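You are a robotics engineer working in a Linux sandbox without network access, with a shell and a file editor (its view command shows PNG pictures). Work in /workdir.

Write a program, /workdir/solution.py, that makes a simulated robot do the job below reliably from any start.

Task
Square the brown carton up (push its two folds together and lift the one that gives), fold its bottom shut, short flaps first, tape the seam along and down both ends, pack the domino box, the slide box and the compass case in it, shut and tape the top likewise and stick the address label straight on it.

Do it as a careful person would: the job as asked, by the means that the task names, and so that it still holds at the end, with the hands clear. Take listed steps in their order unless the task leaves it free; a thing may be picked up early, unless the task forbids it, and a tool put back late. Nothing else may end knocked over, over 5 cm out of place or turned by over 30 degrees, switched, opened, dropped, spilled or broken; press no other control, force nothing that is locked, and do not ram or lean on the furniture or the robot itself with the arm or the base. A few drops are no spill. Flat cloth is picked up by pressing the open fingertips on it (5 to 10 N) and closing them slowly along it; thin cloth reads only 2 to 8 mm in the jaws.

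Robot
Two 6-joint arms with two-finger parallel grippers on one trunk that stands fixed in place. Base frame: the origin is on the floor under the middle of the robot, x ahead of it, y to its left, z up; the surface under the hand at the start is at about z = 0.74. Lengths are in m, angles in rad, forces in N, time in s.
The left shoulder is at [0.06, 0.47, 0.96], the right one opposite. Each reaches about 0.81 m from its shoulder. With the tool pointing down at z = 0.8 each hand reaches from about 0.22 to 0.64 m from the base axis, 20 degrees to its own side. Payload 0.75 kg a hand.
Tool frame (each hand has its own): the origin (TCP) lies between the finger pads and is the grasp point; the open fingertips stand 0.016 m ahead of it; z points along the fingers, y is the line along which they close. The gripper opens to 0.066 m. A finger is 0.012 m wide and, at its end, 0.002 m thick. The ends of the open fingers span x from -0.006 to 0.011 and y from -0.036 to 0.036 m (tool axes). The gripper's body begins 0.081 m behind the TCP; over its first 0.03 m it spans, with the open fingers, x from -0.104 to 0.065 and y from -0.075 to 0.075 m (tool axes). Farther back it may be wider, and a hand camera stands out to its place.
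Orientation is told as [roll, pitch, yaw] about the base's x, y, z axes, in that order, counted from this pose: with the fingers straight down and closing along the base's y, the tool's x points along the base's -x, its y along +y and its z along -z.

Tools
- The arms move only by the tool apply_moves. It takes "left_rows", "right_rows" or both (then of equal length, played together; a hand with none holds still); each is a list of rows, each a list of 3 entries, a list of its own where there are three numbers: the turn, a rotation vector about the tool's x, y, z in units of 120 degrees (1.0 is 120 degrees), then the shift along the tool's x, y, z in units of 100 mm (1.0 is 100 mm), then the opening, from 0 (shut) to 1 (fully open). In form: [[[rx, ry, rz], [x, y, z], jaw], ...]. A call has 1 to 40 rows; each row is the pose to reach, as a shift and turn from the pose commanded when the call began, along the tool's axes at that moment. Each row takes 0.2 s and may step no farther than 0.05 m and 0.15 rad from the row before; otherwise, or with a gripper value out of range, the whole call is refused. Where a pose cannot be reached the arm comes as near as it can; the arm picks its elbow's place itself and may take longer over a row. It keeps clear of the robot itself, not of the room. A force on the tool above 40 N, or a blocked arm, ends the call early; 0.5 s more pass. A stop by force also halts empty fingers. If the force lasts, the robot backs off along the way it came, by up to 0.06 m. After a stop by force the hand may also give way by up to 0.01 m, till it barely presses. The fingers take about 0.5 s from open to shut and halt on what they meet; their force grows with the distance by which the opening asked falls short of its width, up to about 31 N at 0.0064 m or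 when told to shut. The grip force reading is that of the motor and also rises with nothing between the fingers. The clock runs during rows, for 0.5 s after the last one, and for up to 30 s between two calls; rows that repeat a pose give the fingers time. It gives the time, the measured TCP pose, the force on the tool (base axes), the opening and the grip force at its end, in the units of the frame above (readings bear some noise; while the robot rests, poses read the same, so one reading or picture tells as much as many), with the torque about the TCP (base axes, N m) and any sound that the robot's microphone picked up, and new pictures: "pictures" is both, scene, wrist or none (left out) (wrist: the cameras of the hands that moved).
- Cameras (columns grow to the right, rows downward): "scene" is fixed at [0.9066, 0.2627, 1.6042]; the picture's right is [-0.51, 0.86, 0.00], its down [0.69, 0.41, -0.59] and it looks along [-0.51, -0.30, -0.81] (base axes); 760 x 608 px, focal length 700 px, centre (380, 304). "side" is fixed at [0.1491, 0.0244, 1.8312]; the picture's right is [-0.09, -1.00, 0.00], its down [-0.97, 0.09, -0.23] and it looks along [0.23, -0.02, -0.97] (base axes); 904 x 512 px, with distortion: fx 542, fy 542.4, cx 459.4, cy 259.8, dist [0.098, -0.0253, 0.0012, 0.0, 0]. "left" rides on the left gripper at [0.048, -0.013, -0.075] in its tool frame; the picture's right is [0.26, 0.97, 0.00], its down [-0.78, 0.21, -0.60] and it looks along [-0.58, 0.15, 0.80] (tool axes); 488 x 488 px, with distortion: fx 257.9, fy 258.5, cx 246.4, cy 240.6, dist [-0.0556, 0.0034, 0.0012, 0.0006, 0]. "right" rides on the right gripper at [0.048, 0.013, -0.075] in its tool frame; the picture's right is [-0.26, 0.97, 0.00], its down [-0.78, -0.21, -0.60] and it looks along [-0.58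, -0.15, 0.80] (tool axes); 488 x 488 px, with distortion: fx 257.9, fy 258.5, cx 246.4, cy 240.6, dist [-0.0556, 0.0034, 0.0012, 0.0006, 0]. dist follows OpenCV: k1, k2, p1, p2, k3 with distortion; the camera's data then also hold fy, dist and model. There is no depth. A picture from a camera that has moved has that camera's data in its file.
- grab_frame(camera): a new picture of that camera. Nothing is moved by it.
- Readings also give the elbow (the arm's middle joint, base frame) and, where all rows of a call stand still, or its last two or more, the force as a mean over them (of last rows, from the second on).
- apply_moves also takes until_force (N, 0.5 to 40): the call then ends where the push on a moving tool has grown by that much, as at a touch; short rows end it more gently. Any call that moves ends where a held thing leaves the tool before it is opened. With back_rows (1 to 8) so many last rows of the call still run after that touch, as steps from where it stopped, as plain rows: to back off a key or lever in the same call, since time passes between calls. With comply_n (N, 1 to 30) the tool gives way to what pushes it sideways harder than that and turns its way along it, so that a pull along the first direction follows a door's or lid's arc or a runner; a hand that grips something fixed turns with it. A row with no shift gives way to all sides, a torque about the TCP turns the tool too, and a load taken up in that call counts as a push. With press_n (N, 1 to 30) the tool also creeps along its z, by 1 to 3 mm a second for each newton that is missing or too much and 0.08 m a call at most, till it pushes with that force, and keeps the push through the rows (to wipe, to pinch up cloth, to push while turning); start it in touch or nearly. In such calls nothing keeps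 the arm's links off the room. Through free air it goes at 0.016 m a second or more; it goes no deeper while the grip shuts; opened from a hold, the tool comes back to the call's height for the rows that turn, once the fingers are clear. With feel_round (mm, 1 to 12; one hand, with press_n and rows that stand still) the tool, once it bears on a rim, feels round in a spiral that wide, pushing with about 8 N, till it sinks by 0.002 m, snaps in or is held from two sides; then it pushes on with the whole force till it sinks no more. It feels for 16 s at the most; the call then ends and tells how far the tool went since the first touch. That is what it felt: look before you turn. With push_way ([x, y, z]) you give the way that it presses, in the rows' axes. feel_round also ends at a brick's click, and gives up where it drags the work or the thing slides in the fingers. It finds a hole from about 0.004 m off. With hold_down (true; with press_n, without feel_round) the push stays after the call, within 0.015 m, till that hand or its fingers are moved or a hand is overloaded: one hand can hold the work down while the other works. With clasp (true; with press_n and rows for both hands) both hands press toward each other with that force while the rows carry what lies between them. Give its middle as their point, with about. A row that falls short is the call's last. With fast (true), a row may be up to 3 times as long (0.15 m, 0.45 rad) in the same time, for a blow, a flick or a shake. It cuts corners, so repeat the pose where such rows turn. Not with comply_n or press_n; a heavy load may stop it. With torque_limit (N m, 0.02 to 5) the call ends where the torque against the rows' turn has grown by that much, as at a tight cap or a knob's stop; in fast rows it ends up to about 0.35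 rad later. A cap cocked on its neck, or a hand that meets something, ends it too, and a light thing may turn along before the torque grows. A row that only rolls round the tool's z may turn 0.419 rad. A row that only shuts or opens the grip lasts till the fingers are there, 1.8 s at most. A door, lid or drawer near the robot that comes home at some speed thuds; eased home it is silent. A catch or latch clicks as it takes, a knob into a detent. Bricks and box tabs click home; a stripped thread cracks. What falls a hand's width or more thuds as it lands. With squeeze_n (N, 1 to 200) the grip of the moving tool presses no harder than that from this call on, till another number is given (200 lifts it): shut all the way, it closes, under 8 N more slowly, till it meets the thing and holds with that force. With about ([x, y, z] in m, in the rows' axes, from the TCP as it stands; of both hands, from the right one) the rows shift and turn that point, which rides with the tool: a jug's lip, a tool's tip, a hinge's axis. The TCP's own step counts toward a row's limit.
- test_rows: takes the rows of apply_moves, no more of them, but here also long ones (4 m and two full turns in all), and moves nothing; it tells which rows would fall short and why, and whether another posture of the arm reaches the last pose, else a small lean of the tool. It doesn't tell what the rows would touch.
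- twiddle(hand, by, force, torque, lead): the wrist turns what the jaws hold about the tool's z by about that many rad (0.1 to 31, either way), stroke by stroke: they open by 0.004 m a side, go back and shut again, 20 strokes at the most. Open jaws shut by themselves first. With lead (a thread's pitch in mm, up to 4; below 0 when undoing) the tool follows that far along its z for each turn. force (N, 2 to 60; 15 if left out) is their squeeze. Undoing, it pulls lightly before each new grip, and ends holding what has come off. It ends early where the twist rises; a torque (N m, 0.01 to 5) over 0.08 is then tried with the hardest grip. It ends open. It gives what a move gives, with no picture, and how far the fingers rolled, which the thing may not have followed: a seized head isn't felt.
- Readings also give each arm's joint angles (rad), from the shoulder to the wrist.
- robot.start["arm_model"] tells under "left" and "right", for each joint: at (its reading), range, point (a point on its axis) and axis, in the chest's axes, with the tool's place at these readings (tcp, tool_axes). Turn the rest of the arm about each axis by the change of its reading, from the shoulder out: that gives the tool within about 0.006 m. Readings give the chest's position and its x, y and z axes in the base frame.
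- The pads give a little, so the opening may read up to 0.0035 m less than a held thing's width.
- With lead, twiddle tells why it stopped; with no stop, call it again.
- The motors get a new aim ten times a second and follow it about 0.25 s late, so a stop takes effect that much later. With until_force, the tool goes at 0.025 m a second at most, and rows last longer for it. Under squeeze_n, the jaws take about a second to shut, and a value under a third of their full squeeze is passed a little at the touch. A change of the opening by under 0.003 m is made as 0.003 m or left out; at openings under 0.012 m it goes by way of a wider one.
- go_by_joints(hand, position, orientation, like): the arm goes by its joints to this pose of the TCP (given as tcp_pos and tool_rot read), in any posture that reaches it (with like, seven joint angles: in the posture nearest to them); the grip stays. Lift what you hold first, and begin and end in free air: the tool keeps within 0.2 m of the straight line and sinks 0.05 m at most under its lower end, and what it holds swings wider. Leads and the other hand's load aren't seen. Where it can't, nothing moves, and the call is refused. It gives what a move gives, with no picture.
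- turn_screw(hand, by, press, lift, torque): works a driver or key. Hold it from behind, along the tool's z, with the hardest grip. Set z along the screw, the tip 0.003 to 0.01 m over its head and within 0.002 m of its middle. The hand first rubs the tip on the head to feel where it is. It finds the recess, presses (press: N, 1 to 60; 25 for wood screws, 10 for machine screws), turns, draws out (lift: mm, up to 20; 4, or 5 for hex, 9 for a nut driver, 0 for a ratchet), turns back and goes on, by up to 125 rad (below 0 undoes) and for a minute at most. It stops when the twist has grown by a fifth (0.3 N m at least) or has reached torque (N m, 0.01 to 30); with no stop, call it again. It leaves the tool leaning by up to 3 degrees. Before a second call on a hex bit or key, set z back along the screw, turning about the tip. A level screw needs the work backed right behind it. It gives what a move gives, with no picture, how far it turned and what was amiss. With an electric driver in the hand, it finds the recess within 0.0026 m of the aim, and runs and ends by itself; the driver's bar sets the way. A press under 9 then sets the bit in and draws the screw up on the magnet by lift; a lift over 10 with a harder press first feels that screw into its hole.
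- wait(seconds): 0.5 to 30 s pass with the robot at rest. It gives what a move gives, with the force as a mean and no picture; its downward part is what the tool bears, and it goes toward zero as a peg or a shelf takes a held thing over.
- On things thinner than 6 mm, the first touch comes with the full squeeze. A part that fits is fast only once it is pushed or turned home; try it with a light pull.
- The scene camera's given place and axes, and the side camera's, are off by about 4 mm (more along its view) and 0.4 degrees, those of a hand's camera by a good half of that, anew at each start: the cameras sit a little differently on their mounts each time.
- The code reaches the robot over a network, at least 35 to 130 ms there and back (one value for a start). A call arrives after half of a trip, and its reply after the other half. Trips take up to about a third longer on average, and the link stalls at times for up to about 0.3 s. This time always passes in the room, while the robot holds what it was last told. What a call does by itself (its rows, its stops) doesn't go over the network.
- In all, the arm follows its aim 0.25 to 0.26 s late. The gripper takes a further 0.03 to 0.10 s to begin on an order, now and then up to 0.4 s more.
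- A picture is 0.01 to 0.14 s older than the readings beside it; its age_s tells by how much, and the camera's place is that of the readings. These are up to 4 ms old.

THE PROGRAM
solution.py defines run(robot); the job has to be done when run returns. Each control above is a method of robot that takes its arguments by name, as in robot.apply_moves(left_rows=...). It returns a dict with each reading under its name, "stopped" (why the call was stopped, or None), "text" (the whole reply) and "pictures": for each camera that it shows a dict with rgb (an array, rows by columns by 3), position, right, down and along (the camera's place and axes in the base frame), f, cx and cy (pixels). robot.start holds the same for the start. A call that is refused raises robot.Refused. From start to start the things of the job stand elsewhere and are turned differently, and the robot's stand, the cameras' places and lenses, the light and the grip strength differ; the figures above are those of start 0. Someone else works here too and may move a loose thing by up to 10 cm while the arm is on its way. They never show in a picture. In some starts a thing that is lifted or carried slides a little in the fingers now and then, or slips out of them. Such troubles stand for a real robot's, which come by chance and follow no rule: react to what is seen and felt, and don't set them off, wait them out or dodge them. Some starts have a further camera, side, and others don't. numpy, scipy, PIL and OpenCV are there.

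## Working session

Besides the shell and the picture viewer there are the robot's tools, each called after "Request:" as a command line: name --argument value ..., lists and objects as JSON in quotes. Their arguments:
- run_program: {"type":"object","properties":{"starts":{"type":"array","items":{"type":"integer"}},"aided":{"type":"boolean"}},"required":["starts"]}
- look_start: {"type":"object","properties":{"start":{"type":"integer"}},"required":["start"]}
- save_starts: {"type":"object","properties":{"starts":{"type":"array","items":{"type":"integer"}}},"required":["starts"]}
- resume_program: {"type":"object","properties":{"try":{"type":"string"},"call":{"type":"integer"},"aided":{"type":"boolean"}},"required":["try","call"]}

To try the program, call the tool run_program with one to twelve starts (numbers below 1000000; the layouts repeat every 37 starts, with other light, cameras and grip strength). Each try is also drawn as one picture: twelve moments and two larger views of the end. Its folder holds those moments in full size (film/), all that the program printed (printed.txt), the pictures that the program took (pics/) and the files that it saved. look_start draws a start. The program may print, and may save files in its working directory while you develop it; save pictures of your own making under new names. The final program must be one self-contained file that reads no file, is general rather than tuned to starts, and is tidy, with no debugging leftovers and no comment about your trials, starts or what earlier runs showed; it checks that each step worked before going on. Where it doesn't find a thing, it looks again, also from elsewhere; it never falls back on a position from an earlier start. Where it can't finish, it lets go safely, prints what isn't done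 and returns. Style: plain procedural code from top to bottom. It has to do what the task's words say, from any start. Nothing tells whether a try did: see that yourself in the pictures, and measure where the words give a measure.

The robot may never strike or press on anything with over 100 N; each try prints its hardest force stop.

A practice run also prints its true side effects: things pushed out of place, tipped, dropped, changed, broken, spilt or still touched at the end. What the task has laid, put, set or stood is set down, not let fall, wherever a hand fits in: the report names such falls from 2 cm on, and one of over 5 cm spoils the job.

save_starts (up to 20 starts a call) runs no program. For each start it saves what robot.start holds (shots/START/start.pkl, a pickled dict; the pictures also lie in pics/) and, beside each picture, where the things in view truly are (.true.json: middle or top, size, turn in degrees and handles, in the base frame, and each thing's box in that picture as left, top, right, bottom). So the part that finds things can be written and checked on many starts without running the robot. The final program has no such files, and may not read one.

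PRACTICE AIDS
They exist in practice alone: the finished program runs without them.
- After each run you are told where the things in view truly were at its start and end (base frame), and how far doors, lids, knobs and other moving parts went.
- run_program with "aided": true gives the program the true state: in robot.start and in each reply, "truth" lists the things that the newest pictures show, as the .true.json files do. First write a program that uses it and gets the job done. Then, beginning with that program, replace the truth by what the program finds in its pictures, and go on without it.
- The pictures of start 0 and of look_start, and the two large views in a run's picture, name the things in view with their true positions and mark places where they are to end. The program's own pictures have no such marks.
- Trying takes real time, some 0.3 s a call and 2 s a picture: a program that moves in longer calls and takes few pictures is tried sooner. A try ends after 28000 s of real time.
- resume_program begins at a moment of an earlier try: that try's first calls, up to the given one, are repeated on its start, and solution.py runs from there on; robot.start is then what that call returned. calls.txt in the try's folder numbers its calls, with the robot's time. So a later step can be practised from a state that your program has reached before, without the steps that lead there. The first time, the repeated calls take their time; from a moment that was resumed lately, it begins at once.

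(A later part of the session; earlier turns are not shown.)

```bash
cd /workdir/dev; cat h1.py
```

```text
def flap_face(k, angle, corner=None):
    shape = S['shape'].copy()
    T = S['carton']
    if corner is not None:
        shape[0] = corner
    wall = plates(T, shape)[k % 4]
    end = 1 if k < 8 else -1
    return wall @ pose([0, end * PLATES[k % 4, 1], 0], rot(Z, 90 - 90 * end) @ rot(X, -angle))
def touch(face, spot, R, opening=0.0):
    n = face[:3, 2]
    return tip(apply(face, [*spot, CARD / 2]) + n * (0.0055 * abs(n @ R[:, 0]) + (0.002 + opening / 2) * abs(n @ R[:, 1])), R)
def but(*ks):
    poses, halves = S['things']['carton']
    others = [i for i in range(12) if i not in ks]
    S['things']['rest'] = (poses[others], halves[others])
    blocks = obstacles(['carton']); del S['things']['rest']
    return blocks
def fold_short(angles, radius=0.045, lean=35):
    first = 4 if S['carton'][2, 2] > 0 else 8
    ks = sorted((first + 1, first + 3), key=lambda k: -flap_face(k, 0)[1, 3])
    P = {}
    for hand, k in zip(HANDS, ks):
        faces = [flap_face(k, a, np.pi / 2) for a in angles]
        out = flap_face(k, 0, np.pi / 2)
        options = []
        for roll in (1, -1):
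            R = frame(out[:3, :3] @ rot(X, lean) @ -Y, roll * out[:3, 0])
            path = [touch(f, (0, radius), R, 0.066) for f in faces]
            options.append((*rate(hand, path, but(k, k % 4), 1), path))
        log(hand, [o[0] for o in options])
        P[hand] = max(options, key=lambda o: o[0])
    return P
def pinch_wall(hand, wall, end, alongs, depth=0.084):
    P = plates(S['carton'], S['shape'])[wall]; options = []
    for hold in [(end, roll, along) for roll in (1, -1) for along in alongs]:
        path = [hold_wall(P, *hold, d) for d in (-0.015, 0.04, depth)]
        options.append((*rate(hand, path, obstacles(['carton']), 0.5, other_arm(hand)), path))
    m, q, path = max(options, key=lambda o: o[0]); log('pinch', m)
    travel(hand, q[0], 0.5, 0.012); move(**{hand: path[1:]}, step=0.012); settle(**{hand: path[2]}); grip(**{hand: 0})
    return path
def square_face(k, angle, held):
    T, sh = S['carton'], S['shape'].copy()
    W = plates(T, sh)[held]; sh[0] = np.pi / 2
    note_carton(W @ inv(plates(np.eye(4), sh)[held]), sh)
def leanings(leans=(10, 25, 40, 55), step=30):
    return [rot(Z, a) @ rot(Y, l) @ rot(Z, r - a) @ DOWN for a in range(0, 360, step) for l in leans for r in range(0, 360, step)]
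def plan_fold(hand, k, angles, spot, jaw=0, n=3):
    blocks, other = but(k, k % 4), other_arm(hand)
    faces = [flap_face(k, a) for a in angles]
    out = []
    for R in leanings():
        if R[:, 2] @ faces[1][:3, 2] > 0.1: continue
        path = [touch(f, spot, R, 0.066 * jaw) for f in faces]
        path.insert(0, shifted(path[0], 0.03 * Z))
        mark, q = rate(hand, path, blocks, jaw, other)
        if q is not None: out.append((mark + 0.1 * -(R[:, 2] @ faces[1][:3, 2]), q, path))
    out = sorted(out, key=lambda o: -o[0])[:n]
    for m, q, p in out: log(hand, round(m, 2), p[0][:3, 2], p[0][:3, 1], np.degrees(q[0]).round())
    return out[0]
def deck():
    """Frame on the middle of the carton's upper opening: x away from the robot, y to the left, z up."""
    T = S['carton']; y = T[:3, 0] * np.sign(T[1, 0])
    return pose(T[:3, 3] + (HEIGHT / 2 + CARD / 2) * Z, frame(Z, y))
def flap_of(way):
    P = plates(S['carton'], S['shape'])
    return (4 if S['carton'][2, 2] > 0 else 8) + int(np.argmax(P[:4, :3, 2] @ way))
def set_flap(k, angle):
    sh = S['shape'].copy(); sh[k - 3] = np.radians(angle); note_carton(S['carton'], sh)
def straddle(psi, lean=55, radius=0.042, y=0.062, jaw=1.0, alpha=None):
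    """left hand, deck frame"""
    a = np.radians(psi); span = 0.066 * jaw
    outer = np.array([BREADTH / 2 + CARD / 2 - radius * np.sin(a) + 0.006 * np.cos(a), 0, radius * np.cos(a) + 0.005 * np.sin(a) - 0.002])
    L = np.radians(lean); z = np.array([0, -np.sin(L), -np.cos(L)]); up = np.array([0, -np.cos(L), np.sin(L)])
    al = np.arcsin(outer[2] / 0.066 / np.sin(L)) if alpha is None else np.radians(alpha)
    yy = X * np.cos(al) + up * np.sin(al)
    outer[1] = y + 0.066 * yy[1]
    return outer - span / 2 * yy, z, yy
def own_side(hand):
    return deck() @ pose(R=rot(Z, 90 + 90 * SIGN[hand]))
def fork(hand, roll, psi, rho, lean=50, y=0.07, back=0.0):
    R = frame(rot(X, -lean) @ -Z, roll * X)
    return own_side(hand) @ pose([BREADTH / 2 + CARD / 2, 0, -CARD / 2], rot(Y, -psi)) @ tip(np.array([0, y, rho]) - back * R[:, 2], R)
def plan_fork(hand):
    options = []
    for roll in (1, -1):
        path = [fork(hand, roll, 0, 0.055), fork(hand, roll, 0, -0.003)] + [fork(hand, roll, p, r, l) for p, r, l in ((15, -0.003, 50), (30, 0.005, 52), (45, 0.02, 60), (60, 0.04, 72))]
        path += [fork(hand, roll, 55, 0.045, 72, back=0.06)]
        options.append((*rate(hand, path, obstacles(['carton']), 0.5), path))
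    log([o[0] for o in options])
    return max(options, key=lambda o: o[0])[1:]
def sweep(hand, roll, psi, y=0.02, rho=0.056, lean=48):
    """closed fingertips on the outside of the hand's own long flap"""
    a = np.radians(psi); R = rot(Z, -np.interp(psi, [0, 50], [15, 0])) @ frame(rot(X, -lean) @ -Z, roll * X)
    p = [BREADTH / 2 + CARD / 2 - rho * np.sin(a) + 0.005 * np.cos(a), y, rho * np.cos(a) + 0.006 * np.sin(a) - CARD / 2]
    return own_side(hand) @ tip(p, R)
def best(hand, paths, blocks, jaw, other=None):
    options = [(*rate(hand, p, blocks, jaw, other), p) for p in paths]
    log(hand, [round(float(o[0]), 2) for o in options])
    return max(options, key=lambda o: o[0])[1:]
ROLLER=np.array([0.141,-0.05,0])
def gun_at(p,t,lean):
    a=np.radians(lean); x=-Z*np.cos(a)-t*np.sin(a); z=np.cross(x,-t*np.cos(a)+Z*np.sin(a)); R=np.column_stack([x,np.cross(z,x),z]); return pose(p-R@ROLLER,R)
def gunlog(G):
    t=LINK.get('truth',{}).get('blue tape gun')
    if t:
        off=np.array([-0.004,0.0015,0]); T=tool('right')@inv(G)
        log('     gun: centre',np.round(apply(inv(T),t['centre']+off)*1000),'handle',np.round(apply(inv(T),t['handles'][0]+off)*1000),'roller(kin)',np.round(apply(inv(deck())@T,ROLLER)*1000))
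    for n,t in LINK.get('truth',{}).items():
        if 'tape' in n and 'gun' not in n: log('    ',t)
G33=inv(pose([0,0,-0.038],rot(Y,33.7)))@pose([-0.058,-0.017,-0.008],DOWN)
def hold_flaps(y, z=0.0, lean=40, roll=1):
    return deck() @ tip([0, y, z + 0.003], frame(rot(X, -lean) @ -Z, roll * X))
def felt(hand):
    """force at S['point'] that explains the joints' lag"""
    q = joints(hand); c = nearest(hand, S['cmd'][hand], q, NOMINAL)
    lag = c + sag(hand, q) - q - lead(hand, q, np.zeros(3))
    J = np.column_stack([lead(hand, q, e) - lead(hand, q, np.zeros(3)) for e in np.eye(3)])
    w = 1 / np.array([0.004, 0.013, 0.008, 0.004, 0.004, 0.01])
    return np.linalg.lstsq(J * w[:, None], lag * w, rcond=None)[0]
def true_roller(G):
    t = LINK.get('truth', {}).get('blue tape gun')
    if not t: return
    off = np.array([-0.004, 0.0015, 0]); T = tool('right') @ inv(G)
    c, h = apply(inv(T), t['centre'] + off), apply(inv(T), t['handles'][0] + off)
    v = c - h; yaw = np.arctan2(v[1], v[0]) - np.arctan2(0.017, 0.093); pit = np.arctan2(-v[2], np.hypot(v[0], v[1]))
    Tt = T @ pose(c, turn([0, 0, yaw]) @ turn([0, pit, 0]))
    log('     roller kin', np.round(apply(inv(deck()) @ T, ROLLER) * 1000), 'true', np.round(apply(inv(deck()) @ Tt, ROLLER) * 1000), 'twist %.1f pitch %.1f lean %.0f' % (np.degrees(yaw), np.degrees(pit), np.degrees(np.arctan2(-Tt[:3, 0] @ S.get('t', deck()[:3, 1]), -Tt[2, 0]))), 'push', np.round(felt('right') @ deck()[:3, :3], 1))
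def on_corner(T, sx, sy, roll, lean, z=0.012, back=0.0):
    """open jaws round an upright edge of the carton; T has its z up"""
    out = unit([sx, sy, 0]); R = frame(-out * np.sin(np.radians(lean)) - Z * np.cos(np.radians(lean)), roll * np.cross(Z, out))
    return T @ tip(np.array([sx * (LENGTH / 2 + CARD), sy * (BREADTH / 2 + CARD), z]) + (back - 0.033 + 0.006 * np.cos(np.radians(lean))) * out, R)
def turn_carton(goal, push=6, lift=0.0):
    """goal: deck frame"""
    start = deck() @ pose([0, 0, -0.05], rot(Z, 90)); goal = goal @ pose([0, 0, -0.05], rot(Z, 90))
    way = [between(start, goal, t) for t in np.linspace(0, 1, int(gap(start, goal)[1] / 0.2) + 3)]
    P = {}
    for h in HANDS:
        c = (-SIGN[h], SIGN[h])
        paths = [[shifted(on_corner(start, *c, r, l, 0.028, 0.025), 0.02 * Z)] + [on_corner(T, *c, r, l, 0.028) for T in way] + [shifted(on_corner(goal, *c, r, l, 0.028, 0.025), 0.02 * Z)] for r in (1, -1) for l in (20, 30, 40, 50)]
        own = [min([clearance(h, q, S['things']['carton'], 1, first=14) for q in postures(h, p[1])] or [-1]) for p in paths]; log(np.round(own, 3))
        q, P[h] = best(h, [p for p, o in zip(paths, own) if o > 0.008], obstacles(['carton']), 1)
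        travel(h, q[0], 1, 0.01)
    move(*(P[h][1] for h in HANDS), step=0.008)
    for k, T in enumerate(way):
        f = T[:3, :3] @ unit([LENGTH, -BREADTH, 0]) * push
        move(*(P[h][k + 1] for h in HANDS), forces={h: SIGN[h] * f for h in HANDS}, step=0.012, angle=0.06, rows=4)
        if LINK.get('film'): peek()
    if lift:
        move(*(shifted(P[h][-2], lift * Z) for h in HANDS), step=0.005); peek(); call('wait', seconds=4); peek(); move(*(P[h][-2] for h in HANDS), step=0.005)
    move(forces={h: 0 * Z for h in HANDS}, rows=4)
    move(*(P[h][-1] for h in HANDS), step=0.012)
    note_carton(goal @ inv(start) @ S['carton'])
def true_grip():
    t = LINK['truth']['blue tape gun']; off = np.array([-0.004, 0.0015, 0]); T = tool('right')
    c, h = apply(inv(T), t['centre'] + off), apply(inv(T), t['handles'][0] + off)
    v = c - h; lam = np.arctan2(v[2], v[0]); x = np.array([np.cos(lam), 0, np.sin(lam)])
    G = inv(pose(c, np.column_stack([x, -Y, np.cross(x, -Y)])))
    log('     grip: lambda %.1f' % np.degrees(lam), 'tcp in gun', np.round(G[:3, 3] * 1000, 1), 'dy', round(v[1] * 1000, 1))
    return G
GUN_BALLS = np.array([[x, -0.017, 0, 0.018] for x in np.arange(-0.14, -0.03, 0.025)] + [[0.036 + 0.032 * np.cos(a), 0.0085 + 0.032 * np.sin(a), z, 0.024] for a in np.arange(0, 6.2, 0.785) for z in (-0.008, 0.008)] + [[x, y, z, 0.017] for x, y in ((0.10, -0.03), (0.125, -0.025), (0.137, -0.046)) for z in (-0.014, 0.014)])
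def load_gun(G):
    S['G'] = G; S['load']['right'] = np.c_[apply(inv(G), GUN_BALLS[:, :3]), GUN_BALLS[:, 3]]
    S['point']['right'] = apply(inv(G), ROLLER); S['weight']['right'] = (apply(inv(G), [0.02, 0, 0]), 3.4)
def apart(ql, qr):
    a, b = loaded_balls('left', ql), loaded_balls('right', qr)
    return np.min(cdist(a[0], b[0]) - a[1][:, None] - b[1])
def side_press(s, z=0.0, lean=50, roll=1, x=0.06):
    return deck() @ tip([x, s, z + 0.003], frame(rot(Y, lean) @ -Z, roll * Y))
def eye_on(hand, eyes, target, skip=()):
    blocks, other = obstacles(skip), other_arm(hand)
    for eye in np.reshape(eyes, (-1, 3)):
        opts = [rate(hand, [camera_on(hand, eye, np.array(target) + d, u)], blocks, 1, other) for d in (0 * Z, -0.07 * Z) for u in (Z, -Z, X, -X, Y, -Y, unit(X + Y), unit(X - Y), unit(-X + Y), unit(-X - Y))]
        m, q = max(opts, key=lambda o: o[0]); log('eye', m)
        if m > 0.05: travel(hand, q[0], 1); return look(hand)
def flip_way(start, goal, sense, top=0.98, mid=None):
    """start, goal: frames on the clasp's middle, y along the diagonal toward the left hand, z up. Gives (frame, roll, lean share)"""
    mid = planar(*(mid if mid is not None else (start[:2, 3] + goal[:2, 3]) / 2), 0, top)
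    way = [(start, 0, 0), (shifted(start, 0.03 * Z), 0, 0), (between(shifted(start, (top - start[2, 3]) * Z), mid, 0.4), 0, 0.6)]
    way += [(mid, sense * a, 1) for a in range(0, 181, 15)]
    return way + [(between(shifted(goal, (top - goal[2, 3]) * Z), mid, 0.4), sense * 180, 0.6), (shifted(goal, 0.03 * Z), sense * 180, 0), (goal, sense * 180, 0)]
HALF = np.array([LENGTH / 2 + CARD, BREADTH / 2 + CARD])
def clasp_pose(hand, F, roll_by, lean, roll, back=0.0):
    """hand on the corner at -+y of the frame"""
    s = -SIGN[hand]; out = rot(Y, roll_by) @ rot(Z, -(45 - np.degrees(np.arctan2(HALF[1], HALF[0])))) @ (s * Y)
    up = rot(Y, roll_by) @ Z; flip = np.sign(up[2]) if abs(up[2]) > 0.9 else 0
    R = frame(-out * np.sin(np.radians(lean)) - flip * up * np.cos(np.radians(lean)), roll * np.cross(up, out))
    return F @ tip(s * Y * np.linalg.norm(HALF) + (back - 0.033 + 0.006 * np.cos(np.radians(lean))) * out, R)
G0 = pose([-0.058, -0.017, -0.008], DOWN @ rot(Z, 180))
def gun_arc(gun):
    return [shifted(gun @ G0, 0.2 * np.sin(a) * Z + 0.2 * (1 - np.cos(a)) * gun[:3, 0]) for a in np.radians([0, 15, 30, 45, 58])]
def put_gun(gun):
    arc = gun_arc(gun); top = shifted(arc[-1], 0.04 * Z)
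    q, path = best('right', [[top] + arc[::-1]], FURN(), 0.3)
    travel('right', q[0], None, 0.015); look('scene')
    move(right=arc[:1:-1], step=0.012); look('scene'); S['weight'].pop('right'); S['point'].pop('right'); S['load'].pop('right')
    move(right=arc[1::-1], step=0.008); settle(right=arc[0]); peek('gun')
    grip(right=0.7); move(right=shifted(arc[0], 0.1 * Z), step=0.02); peek('gun')
    S['things']['gun'] = ([gun], [np.array([0.155, 0.063, 0.03])])
def FURN():
    return np.array([pose([0, 0, -5])]), np.array([[0.1, 0.1, 0.1]])
def flip_carton(goal_xy, lean=50, push=6):
    d0 = np.arctan2(HALF[1], HALF[0]); start = deck() @ pose([0, 0, -0.078], turn(-d0 * Z)); goal = planar(*goal_xy, d0, TABLE + 0.078 + 0.0035)
    way = flip_way(start, goal, 1); P = {}
    for h in HANDS:
        q, P[h] = best(h, [[clasp_pose(h, start, 0, lean, r, 0.04)] + [clasp_pose(h, F, a, lean + (90 - lean) * k, r) for F, a, k in way] + [clasp_pose(h, goal, 180, lean, r, 0.04)] for r in (1, -1)], obstacles(['carton']), 1)
        travel(h, q[0], 1, 0.01)
    move(*(P[h][1] for h in HANDS), step=0.008)
    for k, (F, a, _) in enumerate(way):
        if 3 < k < 15 and k % 3: continue
        ks = slice(k - 1, k + 2) if 3 < k <= 15 else slice(k + 1, k + 2)
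        move(*(P[h][ks] for h in HANDS), forces={h: SIGN[h] * push * F[:3, 1] for h in HANDS}, step=0.012, angle=0.08, rows=2 if 3 < k <= 15 else 4)
        if LINK.get('film'): peek(cam='scene')
    move(forces={h: 0 * Z for h in HANDS}, rows=4)
    move(*(P[h][-1] for h in HANDS), step=0.012)
    note_carton(goal @ pose(R=rot(Y, 180)) @ inv(start) @ S['carton'])
GOODS = {'domino box': np.array([0.0625, 0.026, 0.018]), 'slide box': np.array([0.05, 0.0275, 0.018]), 'compass case': np.array([0.035, 0.028, 0.015])}
OFF = np.array([-0.004, 0.0012, 0])
def true_item(name, default):
    t = LINK.get('truth', {}).get(name)
    x, y, yaw = default if t is None else (*t['centre'][:2], t['yaw'])
    return planar(x + OFF[0], y + OFF[1], np.radians(yaw), TABLE + GOODS[name][2])
def pack(hand, name, item, x, s, z, beta, depth=0.014, tau=28, reach_x=0.043):
    half = GOODS[name]; D = deck()
    G = tip([reach_x - x, 0, half[2] - depth], rot(Y, -tau) @ DOWN)
    end = D @ pose([x, s, 0], rot(X, beta)); end[2, 3] = z + half[2]
    blocks = obstacles([name])
    q, path = best(hand, [[shifted(item @ pose(R=rot(Z, a)) @ G, d * Z) for d in (0.06, 0, 0.1)] for a in (0, 180)], blocks, 1, other_arm(hand))
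    travel(hand, q[0], 1, 0.012); move(**{hand: shifted(path[1], 0.022 * Z)}, step=0.015); settle(**{hand: shifted(path[1], 0.022 * Z)})
    move(**{hand: path[1]}, step=0.008); settle(**{hand: path[1]}); grip(**{hand: 0}, rest=5); log('held', width(hand), LINK['last'][hand + '_gripper_force'])
    del S['things'][name]
    S['load'][hand] = np.c_[apply(inv(G), [[a, 0, 0] for a in np.linspace(-1, 1, 5) * (half[0] - 0.02)]), [0.033] * 5]
    move(**{hand: path[2]}, step=0.012); peek(name, cam='scene')
    above = shifted(end @ G, (0.95 - z) * Z)
    q, _ = best(hand, [[above, end @ G]], obstacles(['carton']), 0.85)
    travel(hand, q[0], None, 0.015); settle(**{hand: above}); peek(name); look(hand)
    t = LINK.get('truth', {}).get(name)
    if t: log('   in hand', np.round(apply(G @ inv(tool(hand)), t['centre'] + OFF) * 1000, 1))
    S['load'].pop(hand); log('clear', [round(clearance(hand, nearest(hand, shifted(end @ G, d * Z), q[0]), S['things']['carton'], 1) * 1000) for d in (0.08, 0.06, 0.04, 0.02, 0)])
    LINK['quiet'] = False
    for d in (0.08, 0.03, 0):
        move(**{hand: shifted(end @ G, d * Z)}, step=0.012); settle(**{hand: shifted(end @ G, d * Z)}, tries=1)
    peek(name); look('scene')
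    grip(**{hand: 1}); peek(name)
    LINK['quiet'] = True
    move(**{hand: above}, step=0.02); peek(name); park(hand)
def on_short(hand, roll, angle, lean, rho=0.048, x=0.0, opening=0.0):
    """fingertips on the outside of the short flap at the hand's own end; they are spread across the carton"""
    a = np.radians(angle); R = frame(rot(X, -lean) @ -Z, roll * X)
    n = np.array([0, np.cos(a), np.sin(a)])
    p = np.array([x, LENGTH / 2 + CARD / 2 - rho * np.sin(a), rho * np.cos(a) - 1.5 * CARD]) + n * (CARD / 2 + 0.0055 * abs(n @ R[:, 0]))
    return own_side(hand) @ tip(p, R)
def close_flaps():
    D = deck(); near = flap_of(-D[:3, 0]); far = flap_of(D[:3, 0]); A = flap_of(-D[:3, 1]); B = flap_of(D[:3, 1])
    angles = (-25, 0, 20, 45, 70, 90, 108); P = {}
    for h, k in zip(HANDS, (B, A)):
        q, P[h] = best(h, [[on_short(h, r, a, 48) for a in angles] for r in (1, -1)], but(k, k % 4), 0.5)
        travel(h, q[0], 0.5, 0.012)
    move(*(P[h][1:4] for h in HANDS), step=0.006); peek()
    move(*(P[h][4:] for h in HANDS), step=0.006); peek(); call('wait', seconds=8)
    move(right=P['right'][-2:2:-1] + [shifted(P['right'][3], 0.03 * Z - 0.02 * D[:3, 1])], step=0.012); peek()
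    set_flap(A, 62); set_flap(B, 105)
    f = lambda roll, psi, rho=-0.002, **k: fork('right', roll, psi, rho, 40, 0.078, **k)
    qr, pr = best('right', [[f(r, 0, 0.06), f(r, 0), f(r, 18), f(r, 36), f(r, 54), f(r, 20), f(r, 20, back=0.1)] for r in (1, -1)], obstacles(['carton']), 0.5)
    travel('right', qr[0], 0.4, 0.008); move(right=pr[1], step=0.01); peek(); grip(right=0); peek()
    move(right=pr[2:5], step=0.006, angle=0.05); peek(); look('scene')
    set_flap(A, 90); set_flap(B, 90); set_flap(near, 50)
    move(left=[P['left'][-2], shifted(P['left'][-2], 0.06 * Z + 0.06 * D[:3, 1])], step=0.012); peek()
    q, path = best('left', [[sweep('left', r, a) for a in (-22, 0, 20, 40, 60, 75, 90)] for r in (1, -1)], but(far, far % 4), 0, other_arm('left'))
    travel('left', q[0], 0, 0.008)
    move(left=path[1:4], step=0.006); peek()
    move(left=path[4:], step=0.006); move(forces={'left': -10 * Z}, rows=3); peek(); set_flap(far, 90)
    move(right=pr[5], step=0.006, angle=0.05); grip(right=0.35); peek(); move(right=pr[6], step=0.01); peek(); set_flap(near, 25)
    q, path = best('right', [[sweep('right', r, a) for a in (0, 20, 40, 60, 75, 90)] for r in (1, -1)], but(near, near % 4), 0, other_arm('right'))
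    travel('right', q[0], 0, 0.008)
    move(right=path[1:], step=0.006); move(forces={'right': -10 * Z}, rows=3); peek(); set_flap(near, 90); look('scene')
    call('wait', seconds=30)
    move(*(shifted(aimed(h), 0.07 * Z - 0.03 * SIGN[h] * Y) for h in HANDS), forces={h: 0 * Z for h in HANDS}, step=0.01); peek()
    set_flap(near, 53); set_flap(far, 53)
def take_gun(gun):
    arc = gun_arc(gun)
    q, path = best('right', [[shifted(arc[0], 0.09 * Z)] + arc + [shifted(arc[-1], 0.1 * Z)]], obstacles(['gun']), 0.8)
    travel('right', q[0], 0.8); move(right=arc[0], step=0.015); settle(right=arc[0]); grip(right=0, rest=6)
    move(right=arc[1:], step=0.012); del S['things']['gun']
    G = pose([-0.0606, -0.017, -0.013], rot(Y, -46.2) @ DOWN @ rot(Z, 180)); load_gun(G)
    move(right=path[-1]); look('scene', 'side', 'right')
    if 'truth' in LINK: true_grip()
def tape_seam():
    G = S['G']; D = deck(); t = D[:3, 1]; near = flap_of(-D[:3, 0]); far = flap_of(D[:3, 0])
    def at(s, z, L, tw=6, x=0): return gun_at(apply(D, [x, s, z]), t, L) @ pose(G[:3, 3], rot(Z, -tw) @ G[:3, :3])
    def see(*c): look('scene', *c); true_roller(G); log('         ', heard())
    def side(x, s, az, z=0): return D @ tip([x, s, z + 0.003], rot(Z, az) @ frame(rot(Y, 52) @ -Z, Y))
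    F = 6.5; e = 0.114; r = 0.0125 - 0.002
    q, path = best('left', [[hold_flaps(0.01, z, 55, -1) for z in (0.07, 0.03, 0)]], obstacles(['carton']), 1)
    travel('left', q[0], 1, 0.008); move(left=path[1:], step=0.008); move(forces={'left': -20 * Z}, rows=4); peek(); set_flap(near, 90); set_flap(far, 90)
    q, path = best('right', [[at(-0.15, 0.03, 12), at(-0.15, -0.05, 0), at(-0.11, 0, 10), at(-0.1, 0, 40), at(0, 0, 45), at(0.12, 0, 55), at(0.135, -0.012, 63), at(0.12, -0.05, 60)]], FURN(), 0.3); log(np.degrees(q[::3]).round())
    travel('right', q[0], None, 0.012); move(right=at(-0.15, -0.05, 0), step=0.012); see()
    move(right=at(-e - r, -0.05, 2), step=0.006); move(forces={'right': F * t}, rows=5); see()
    move(right=at(-e - r, 0.002, 4), step=0.005); see()
    for s, z, L, fs, fz in ((-0.124, 0.004, 35, 6, 0), (-0.12, 0.018, 37, 5.5, 0), (-0.09, r, 38, 2, -7)):
        move(right=at(s, z, L), forces={'right': fs * t + fz * Z}, step=0.004, angle=0.05); see()
    move(left=hold_flaps(0.08, 0, 55, -1), right=at(-0.03, r, 42), forces={'left': -10 * Z}, step=0.008); see('left')
    move(left=shifted(aimed('left'), 0.025 * Z), forces={'left': 0 * Z}, rows=4)
    way = [S['aim']['left']]
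    for T in (side(0.045, 0.09, 75, 0.025), side(0.058, 0.07, 30, 0.025), side(0.058, 0.03, 0, 0.025)): way.append(nearest('left', T, way[-1]))
    log(np.degrees(way).round())
    swing({'left': way[1:]}, {'left': 0}); move(left=side(0.058, 0.03, 0), step=0.008)
    move(forces={'left': -20 * Z}, rows=4); see('left')
    move(jaws={'right': 0}); mark('half')
    move(right=at(0.105, r, 50), step=0.006); see()
    move(right=at(0.120, r - 0.002, 50), forces={'right': -5 * Z}, step=0.003); see()
    move(right=at(0.135, 0.010, 55, 0), forces={'right': 0 * Z}, step=0.004, rows=4); see()
    move(right=at(0.135, -0.012, 63, 0, 0.008), step=0.005, angle=0.05); see()
    move(right=at(e + r, -0.012, 63, 0, 0.008), step=0.004); see(); move(right=at(e + r, -0.014, 60, -5.5, 0.012), forces={'right': -F * t}, rows=6); see()
    move(right=at(e + r, -0.05, 60, -5.5, 0.012), step=0.005); see('left')
    for L in (50, 44, 38): move(right=at(e + r + (60 - L) * 0.0002, -0.05, L, -5.5, 0.012), forces={'right': -4 * t}, step=0.004, angle=0.04); see()
    move(right=at(0.15, -0.05, 36, -5.5), forces={'right': 0 * Z}, step=0.005); see()
    move(right=at(0.14, 0.05, 45, -5.5), step=0.008); move(right=at(0.05, 0.09, 45, -5.5)); see('side'); show('carton')
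    move(left=shifted(aimed('left'), 0.04 * Z), forces={'left': 0 * Z}, rows=4)
    move(jaws={'right': 0}); mark('cut')
```

```bash
cd /workdir/dev; for f in x4 x11 x12 x17 x21; do echo "#### $f"; cat $f.py; done
```

```text
#### x4
def experiment(robot):
    F=planar(*S['flat']); u=F[:3,0]; half=(LENGTH+BREADTH)/2
    T0=aimed('right')
    def at(t):
        a=np.radians([90,t]); return shifted(T0,0.15*(np.diff(np.cos(a))*u+np.diff(np.sin(a))*Z))
    last=90
    for t,f in ((110,12),(131,5),(110,3),(92,0)):
        move(right=[at(x) for x in np.linspace(last,t,5)[1:]],step=0.008,forces={'right':-f*Z-1*u}); last=t; peek(cam='right' if t>120 else 'side')
    look('right')
    move(right=shifted(aimed('right'),0.015*u+0.03*Z),step=0.01,forces={'right':0*Z}); peek(); call('wait',seconds=15); peek(); park('right'); peek(); look('scene'); move(jaws={'left':1}); mark('square')
#### x11
def experiment(robot):
    LINK['quiet'] = True
    shift_carton(planar(0.35, -0.02, np.radians(90)), 1)
    find_carton(); move(jaws={'left': 1}); mark('stood')
    angles = [-30, -10, 0, 10, 20, 40, 60, 75, 90, 105, 120]
    P = fold_short(angles)
    for h in HANDS: travel(h, P[h][1][0], 1, 0.012)
    LINK['quiet'] = False
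    for a, b in ((1, 4), (4, 6), (6, 9), (9, 11)):
        move(*(P[h][2][a:b] for h in HANDS), step=0.006); peek()
    look('scene', 'left')
    move(*(P[h][2][9::-1] for h in HANDS), step=0.012); peek()
    call('wait', seconds=10); peek(); look('scene'); move(jaws={'left': 1}); mark('short')
#### x12
def experiment(robot):
    LINK['quiet'] = True
    P = plates(S['carton'], S['shape'])
    near = min((0, 2), key=lambda k: P[k][0, 3]); right = min((1, 3), key=lambda k: P[k][1, 3])
    park('right')
    pinch_wall('left', near, 1, [0.05 * np.sign(P[near][1, 0])]); peek()
    square_face(0, 0, near)
    k = 4 + right; out = flap_face(k, 0); side = -np.sign(out[0, 0])
    options = []
    angles = [-35, -20, -10, -5, 0, 5, 10, 20, 30]
    for roll in (1, -1):
        R = frame(out[:3, :3] @ rot(X, 40) @ -Y, roll * out[:3, 0])
        path = [touch(flap_face(k, a), (0.028 * side, 0.055), R, 0.066) for a in angles]
        options.append((*rate('right', path[:5], but(k, k % 4), 1, other_arm('right')), path))
    m, q, path = max(options, key=lambda o: o[0]); log(m)
    travel('right', q[0], 1, 0.012)
    LINK['quiet'] = False
    for T in path[2:]:
        move(right=T, step=0.005); peek()
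    R = path[0][:3, :3]
    for a in (30, 50, 70, 90):
        move(right=touch(flap_face(k, a), (0, 0.045), R, 0.02), jaws={'right': 0.3}, step=0.005); peek()
    move(right=[touch(flap_face(k, a), (0, 0.045), R, 0.02) for a in (70, 45, 20, -10)], step=0.01); peek()
    call('wait', seconds=10); peek()
    move(right=[touch(flap_face(k, a), (0, 0.04), R, 0.02) for a in (20, 45, 70, 90, 110, 120)], step=0.006); peek()
    move(right=[touch(flap_face(k, a), (0, 0.04), R, 0.02) for a in (90, 70, 45, 20, -10)], step=0.01); peek()
    call('wait', seconds=10); peek(); move(jaws={'right': 0.3}); mark('one')
#### x17
def experiment(robot):
    LINK['quiet'] = True
    D = deck(); near = flap_of(-D[:3, 0]); far = flap_of(D[:3, 0]); A = flap_of(-D[:3, 1]); B = flap_of(D[:3, 1])
    set_flap(A, 76)
    f = lambda roll, psi, rho=-0.002, **k: fork('right', roll, psi, rho, 40, 0.078, **k)
    qr, pr = best('right', [[f(r, 0, 0.06), f(r, 0), f(r, 18), f(r, 36), f(r, 54), f(r, 20), f(r, 20, back=0.1)] for r in (1, -1)], obstacles(['carton']), 0.5)
    move(right=shifted(aimed('right'), 0.05 * Z - 0.05 * Y)); grip(left=0.5); move(left=shifted(aimed('left'), 0.1 * Z)); park('left')
    travel('right', qr[0], 0.4, 0.008); move(right=pr[1], step=0.01); peek(); grip(right=0); peek()
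    out = flap_face(B, 0); side = np.sign(out[:3, 0] @ D[:3, 0])
    q, path = best('left', [[touch(flap_face(B, a), (0.02 * side, 0.05), frame(out[:3, :3] @ rot(X, 48) @ -Y, roll * out[:3, 0])) for a in (-25, 0, 20, 45, 70, 90, 108)] for roll in (1, -1)], but(B, B % 4), 0, other_arm('left'))
    travel('left', q[0], 0, 0.012)
    move(left=path[1:], step=0.006); peek()
    LINK['quiet'] = False
    move(right=pr[2:5], step=0.006, angle=0.05); peek()
    set_flap(A, 90); set_flap(B, 90); set_flap(near, 50)
    move(left=shifted(aimed('left'), 0.06 * Z + 0.06 * Y), step=0.012); peek()
    q, path = best('left', [[sweep('left', r, a) for a in (-22, 0, 20, 40, 60, 75, 90)] for r in (1, -1)], but(far, far % 4), 0, other_arm('left'))
    travel('left', q[0], 0, 0.008)
    move(left=path[1:4], step=0.006); peek()
    move(left=path[4:], step=0.006); move(forces={'left': -10 * Z}, rows=3); peek(); set_flap(far, 90)
    move(right=pr[5], step=0.006, angle=0.05); grip(right=0.35); peek(); move(right=pr[6], step=0.01); peek(); set_flap(near, 25)
    q, path = best('right', [[sweep('right', r, a) for a in (0, 20, 40, 60, 75, 90)] for r in (1, -1)], but(near, near % 4), 0, other_arm('right'))
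    travel('right', q[0], 0, 0.008)
    move(right=path[1:], step=0.006); move(forces={'right': -10 * Z}, rows=3); peek(); set_flap(near, 90); look('scene')
    move(jaws={'left': 0}); mark('shut')
    call('wait', seconds=30)
    move(*(shifted(aimed(h), 0.07 * Z - 0.03 * SIGN[h] * Y) for h in HANDS), forces={h: 0 * Z for h in HANDS}, step=0.01); peek()
    move(jaws={'left': 0}); mark('loose')
#### x21
def experiment(robot):
    LINK['quiet'] = True
    note_carton(planar(0.351, 0.007, np.radians(-92.3), 0.8635), np.radians([90, 53, 88, 53, 88, 0, 0, 0, 0]))
    S['things'].pop('unknown', None)
    gun=planar(0.450,-0.3025,np.radians(10),0.769); S['things']['gun'] = ([gun], [np.array([0.155, 0.063, 0.03])])
    park('right'); LINK['film'] = 1
    turn_carton(planar(0.375, -0.035, np.radians(157 - 90), deck()[2, 3]), lift=0.02)
    peek(); find_carton(); move(jaws={'left': 1}); mark('turned')
```

```bash
cd /workdir/dev; for f in x2 x30 x31 x33 x35 x36; do echo "#### $f"; cat $f.py; done; cat build.py go.sh lg.sh dry.py off.py /tmp/lay.py
```

```text
#### x2
def experiment(robot):
    F=planar(*S['flat']); del S['things']['unknown']; u=F[:3,0]
    half=(LENGTH+BREADTH)/2
    def P(side,x,z,deg,y=0.033):
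        R=frame(-Z*np.cos(np.radians(deg))-side*u*np.sin(np.radians(deg)),-u)
        return pose(apply(F,[x,0,z])-R@[0.002,-y,0.016],R)
    Lp=lambda x,z,d: P(-1,x,z,d,0.002)
    Rp=lambda x,z,d: P(1,x,z,d)
    def tips(): log('    tips',[np.round(apply(inv(F)@tool(h),[0.002,y,0.016])*1000,1) for h,y in zip(HANDS,(-0.002,-0.033))])
    reach('left',Lp(-half-0.008,0.1,24),0); reach('right',Rp(half+0.008,0.1,9),1)
    move(Lp(-half-0.008,0.02,24),Rp(half+0.008,0.025,9),step=0.02)
    move(Lp(-half-0.008,0.003,24),Rp(half+0.008,0.007,9),step=0.006); settle(0.0007,left=Lp(-half-0.008,0.003,24),right=Rp(half+0.008,0.007,9))
    for f,z in ((3,0),(14,0),(14,0.012)):
        move(Lp(-half,0.003,24),Rp(half,0.007+z,9),step=0.004,rows=5,forces={'left':f*u,'right':-f*u}); tips(); peek()
    def arc(t):
        s=0.1*np.clip((t-20)/50,0,1); a=np.radians(t); x=-half+s
        return Lp(x-0.0035*np.sin(a),0.003,max(24,t-48)),Rp(x+LENGTH+0.15*np.cos(a)+0.0035*np.sin(a),0.002+0.15*np.sin(a)-0.008*min(1,t/60),9+9*min(1,t/60))
    for a,b,f in ((7,15,8),(15,40,3),(40,65,2),(65,90,1)):
        w=[arc(t) for t in np.linspace(a,b,5)[1:]]
        move([x[0] for x in w],[x[1] for x in w],step=0.008,forces={'left':f*u,'right':-f*u}); tips(); peek()
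    look('left','right','scene'); move(jaws={'left':0}); mark('up')
    move(right=shifted(aimed('right'),0.06*u+0.01*Z),step=0.006,forces={'left':0*u,'right':0*u}); peek()
    call('wait',seconds=10); peek()
#### x30
def experiment(robot):
    LINK['quiet'] = 2
    move(left=shifted(aimed('left'), 0.04 * Z), forces={'left': 0 * Z}, rows=4); park('left')
    put_gun(planar(0.450,-0.3025,np.radians(10),0.769))
    move(jaws={'right': 1}); mark('taped')
    LINK['film'] = 1
    flip_carton((0.36, 0.0)); log(S['carton'])
    find_carton(); move(jaws={'right': 1}); mark('flipped')
#### x31
def experiment(robot):
    LINK['quiet'] = True
    peek('box', 'case')
    items = {n: true_item(n, d) for n, d in (('domino box', (0.402, 0.382, 126)), ('slide box', (0.284, 0.271, -89)), ('compass case', (0.492, -0.448, -164)))}
    for n, T in items.items(): S['things'][n] = ([T], [GOODS[n]])
    S['things']['feeder'] = ([planar(0.557, 0.308, np.radians(-90), 0.777)], [np.array([0.06, 0.059, 0.038])])
    park('right')
    pack('left', 'domino box', items['domino box'], 0.003, -0.033, 0.762, -8)
    pack('left', 'slide box', items['slide box'], 0.015, 0.033, 0.762, 8)
    pack('right', 'compass case', items['compass case'], 0.02, 0, 0.79, 0)
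    find_carton(); show('box', 'case'); move(jaws={'right': 1}); mark('packed')
#### x33
def experiment(robot):
    LINK['quiet'] = 2
    turn_carton(planar(0.37, -0.03, np.radians(157 - 90), deck()[2, 3]), 5)
    find_carton(); park('left'); move(jaws={'right': 1}); mark('turned')
    gun = planar(0.455, -0.299, np.radians(9), 0.769)
    take_gun(gun); move(jaws={'right': 0}); mark('gun')
    tape_seam()
#### x35
def label_truth():
    t = LINK.get('truth', {}).get('address label')
    if t: log('     L', t['centre'], t['yaw'], t['tilt'], t['foot_top_z'], t['size'], 'in tool', np.round(apply(inv(tool('left')), t['centre'] + OFF) * 1000), heard())
def experiment(robot):
    LINK['quiet'] = 2
    L = planar(0.526 + OFF[0], 0.308 + OFF[1], 0, 0.815)
    def at(F, x, z, pitch, roll): return F @ tip([x, 0, z], frame(rot(Y, pitch) @ X, roll * Z))
    D = deck(); P = D @ pose([0.036, 0, 0.002], rot(Z, -90))
    opts = [[at(L, -0.075, 0.0, 25, r), at(L, -0.034, 0, 25, r), at(L, -0.12, 0.03, 25, r), at(L, -0.12, 0.1, 30, r), at(P, -0.034, 0.07, 35, r), at(P, -0.034, 0.01, 35, r)] for r in (1, -1)]
    q, path = best('left', opts, obstacles(['feeder']), 0.3); roll = np.sign(path[0][2, 1]); log(np.degrees(q[::3]).round()); S['roll'] = roll
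    travel('left', q[0], 0.3, 0.01); settle(left=path[0]); look('left', 'scene'); label_truth()
    move(left=path[1], step=0.006); settle(0.001, left=path[1]); look('left', 'scene'); label_truth()
    grip(left=0, rest=5); log(width('left')); look('left', 'scene'); label_truth()
    move(jaws={'left': 0}); mark('pinched')
    for x, z in ((-0.05, 0.003), (-0.08, 0.01), (-0.12, 0.03)):
        move(left=at(L, x, z, 25, roll), step=0.004); look('left', 'scene'); label_truth(); log(LINK['last']['left_wrist_force'])
    move(left=path[3:5], step=0.015); look('left', 'scene', 'side'); label_truth()
    move(jaws={'left': 0}); mark('over')
#### x36
def label_truth():
    t = LINK.get('truth', {}).get('address label')
    P = deck() @ pose([0.038, 0, 0.002], rot(Z, -90))
    if t: log('     L', np.round(apply(inv(P), t['centre'] + OFF) * 1000), t['yaw'], t['tilt'], t['foot_top_z'], heard())
def experiment(robot):
    LINK['quiet'] = 2; roll = S['roll']
    def at(F, x, z, pitch): return F @ tip([x, 0, z], frame(rot(Y, pitch) @ X, roll * Z))
    D = deck(); P = D @ pose([0.038, 0, 0.002], rot(Z, -90)); log(np.degrees(yaw_of(P)) - 90)
    def lay(a, pitch): return at(P, 0.0475 - 0.081 * np.cos(np.radians(a)), 0.081 * np.sin(np.radians(a)), pitch)
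    def press(x, z, r, lean=25): return P @ tip([x, 0, z], rot(Z, -60) @ rot(Y, lean) @ rot(Z, 60) @ frame(-Z, r * Y))
    move(left=shifted(lay(43, 35), 0.008 * Z), step=0.01); settle(0.001, left=shifted(lay(43, 35), 0.008 * Z)); look('left', 'scene'); label_truth()
    for a, pitch in ((40, 35), (30, 33), (20, 31), (11, 30)):
        move(left=lay(a, pitch), step=0.004); look('scene'); label_truth()
    look('left')
    def press(x, z, r, lean=30): return P @ tip([x, 0, z], frame(rot(X, lean) @ -Z, r * X))
    q, path = best('right', [[press(0.036, 0.03, r, l), press(0.036, 0, r, l), press(-0.04, 0, r, l)] for r in (1, -1) for l in (20, 35, 50)], obstacles(["carton"]), 0)
    log(apart(S['aim']['left'], q[1]))
    travel("right", q[0], 0, 0.01); move(right=path[1], step=0.006); move(forces={'right': -6 * Z}, rows=4); look('scene', 'right'); label_truth()
    grip(left=0.1); look('scene', 'left'); label_truth()
    move(left=shifted(aimed('left'), -0.02 * P[:3, 0] + 0.002 * Z), step=0.003); look('scene', 'left'); label_truth()
    move(left=shifted(aimed('left'), -0.03 * P[:3, 0] + 0.04 * Z), step=0.006); look('scene'); label_truth()
    park('left')
    move(right=path[2], step=0.006); look('scene'); label_truth()
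    move(right=shifted(path[2], 0.04 * Z), forces={'right': 0 * Z}, step=0.006); park('right'); look('scene', 'side'); label_truth()
"""build.py EXP [RUN MARK]: solution.py from the parts, an experiment and a saved state"""
import sys, glob, base64, pickle, zlib
d='/workdir/dev/'
src=''.join(open(f).read() for f in sorted(glob.glob(d+'p[0-9]*.py')))+open(d+'dev_rt.py').read()+'\n\n'+open(d+'h1.py').read()+open(d+sys.argv[1]).read()
blob=None
if len(sys.argv)>2:
    run=glob.glob('/workdir/runs/%s_*'%sys.argv[2])[0] if '_' not in sys.argv[2] else '/workdir/runs/'+sys.argv[2]
    raw=open(run+'/mark_%s.pkl'%sys.argv[3],'rb').read(); blob=base64.b64encode(zlib.compress(raw)).decode()
    print('resume',run.split('/')[-1],'call',pickle.loads(raw)['n'])
src+='''

RESUME = %r
def run(robot):
    import zlib
    try:
        if RESUME:
            S.update(pickle.loads(zlib.decompress(base64.b64decode(RESUME)))); LINK.update(robot=robot, last=robot.start)
            for h in HANDS: S['force'].setdefault(h, np.zeros(3))
            if 'left_tcp_pos' not in robot.start: LINK['last'] = S['last']
        else: begin(robot)
        experiment(robot)
    except Exception:
        log(traceback.format_exc()); print(traceback.format_exc()[-600:])
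    pickle.dump(LINK.get('raw'), open('raw.pkl', 'wb'))
''' % blob
compile(src,'s','exec'); open('/workdir/solution.py','w').write(src)
#!/bin/bash
cd /workdir/dev; python3 dry.py "$@"; python3 build.py $1 $2 $3
#!/bin/bash
# lg.sh [n lines] : log of the newest run
d=$(ls -d /workdir/runs/* | tail -1); cut -c1-${2:-200} $d/log.txt | tail -${1:-60}
"""dry.py EXP RUN MARK"""
import sys
exec(open('/workdir/dev/sim.py').read())
exec(compile(open('/workdir/dev/h1.py').read(),'h1.py','exec'))
exec(compile(open('/workdir/dev/'+sys.argv[1]).read(),sys.argv[1],'exec'))
VERBOSE=len(sys.argv)>4
r=fake_at(sys.argv[2],sys.argv[3])
for h in HANDS: S['force'].setdefault(h,np.zeros(3))
try: experiment(r); print('dry ok, t=%.0f'%r.t)
except Exception: print(traceback.format_exc()[-500:])
"""offline loader of the solution parts"""
import glob, os, pickle, json, sys
os.chdir('/workdir/dev')
for _f in sorted(glob.glob('/workdir/dev/p[0-9]*.py')) + ['/workdir/dev/dev_rt.py']:
    exec(compile(open(_f).read(), _f, 'exec'))
def log(*a, **k):
    if VERBOSE: print(*a, **k)
VERBOSE = True
def keep(*a): pass
def mark(*a): pass
def things(s):
    T = {}
    for c in ['scene', 'side', 'left', 'right']:
        f = f'/workdir/shots/{s}/pics/000_{c}.true.json'
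        if os.path.exists(f):
            for t in json.load(open(f))['things']: T[t['name']] = t
    return T
def start_views(s):
    st = pickle.load(open(f'/workdir/shots/{s}/start.pkl', 'rb')); LINK['last'] = st
    S['cal'] = {n: np.zeros(18 if n in HANDS else 6) for n in st['pictures']}
    S['gain'] = {}
    return {n: view(n, p) for n, p in st['pictures'].items()}
def starts(): return sorted(int(x) for x in os.listdir('/workdir/shots'))
def grid(ims, cols, out='/workdir/tmp/a.png', w=None):
    if w: ims = [cv2.resize(i, (w, int(i.shape[0] * w / i.shape[1])), interpolation=cv2.INTER_AREA if w < i.shape[1] else cv2.INTER_CUBIC) for i in ims]
    ims = [np.clip(i,0,255) for i in ims]
    ims = [i if i.ndim == 3 else np.dstack([i] * 3) for i in ims]
    W = max(i.shape[1] for i in ims); rows = []
    for k in range(0, len(ims), cols):
        r = ims[k:k + cols]; H = max(i.shape[0] for i in r)
        r = [cv2.copyMakeBorder(i.astype(np.uint8), 0, H - i.shape[0], 0, W - i.shape[1], 0) for i in r] + [np.zeros((H, W, 3), np.uint8)] * (cols - len(r))
        rows.append(np.hstack(r))
    cv2.imwrite(out, np.vstack(rows)[:, :, ::-1])
def draw(v, poses, outline=None, window=3):
    im = np.clip(v['rgb'],0,255).astype(np.uint8)
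    body, local, outward, along, colour = (outline or carton_outline)(poses, v, window)
    P = np.einsum('nij,nj->ni', poses[body, :3, :3], local) + poses[body, :3, 3]
    O, A = (np.einsum('nij,nj->ni', poses[body, :3, :3], a) for a in (outward, along))
    if len(P):
        px, n, found, shown = find_edges(v, P, O, A, colour, window); uv = project(v, P)
        good = found & (np.linalg.norm(px - uv, axis=1) < 1.5)
        for p, g in zip(uv, good): cv2.circle(im, tuple(np.round(p * 8).astype(int).tolist()), 10, (0, 255, 0) if g else (255, 0, 255), -1, cv2.LINE_AA, 3)
    return im
exec(open('/workdir/dev/sim.py').read()); exec(open('/workdir/dev/h1.py').read())
def layout(s):
    T={}
    for k in starts():
        if k%37==s:
            for n,t in things(k).items(): T.setdefault(n,t)
    return T
def flat_of(T):
    if 'brown carton' in T: c=T['brown carton']; a=np.radians(c['yaw']); p=np.array(c['centre'][:2])
    else:
        c=T['brown carton front top flap']; a=np.arctan2(c['axis'][1],c['axis'][0]); p=np.array(c['pivot'][:2])-0.048*np.array([-np.sin(a),np.cos(a)])
    return np.r_[p+0.075*np.array([np.cos(a),np.sin(a)]),a]
def P_(t): return planar(*t['centre'][:2],np.radians(t['yaw']),t['centre'][2])
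def gun_blocks(G):
    return ([G@pose([0.036,0.0085,0],rot(Z,a)) for a in (0,45,90,135)]+[G@pose([-0.085,-0.017,-0.005]),G@pose([0.115,-0.035,0])],[np.array([0.054,0.0224,0.029])]*4+[np.array([0.07,0.012,0.024]),np.array([0.04,0.028,0.029])])
def setup(s):
    T=layout(s); S['things']={'board':([pose([0.74, 0, 0.84], rot(Y, 30))], [np.array([0.07, 0.4, 0.2])])}
    for n in list(GOODS)+['label feeder','address label']:
        if n in T: S['things'][n]=([P_(T[n])],[np.array(T[n]['size'])/2])
    if 'blue tape gun' in T: S['things']['gun']=gun_blocks(P_(T['blue tape gun']))
    return T
```

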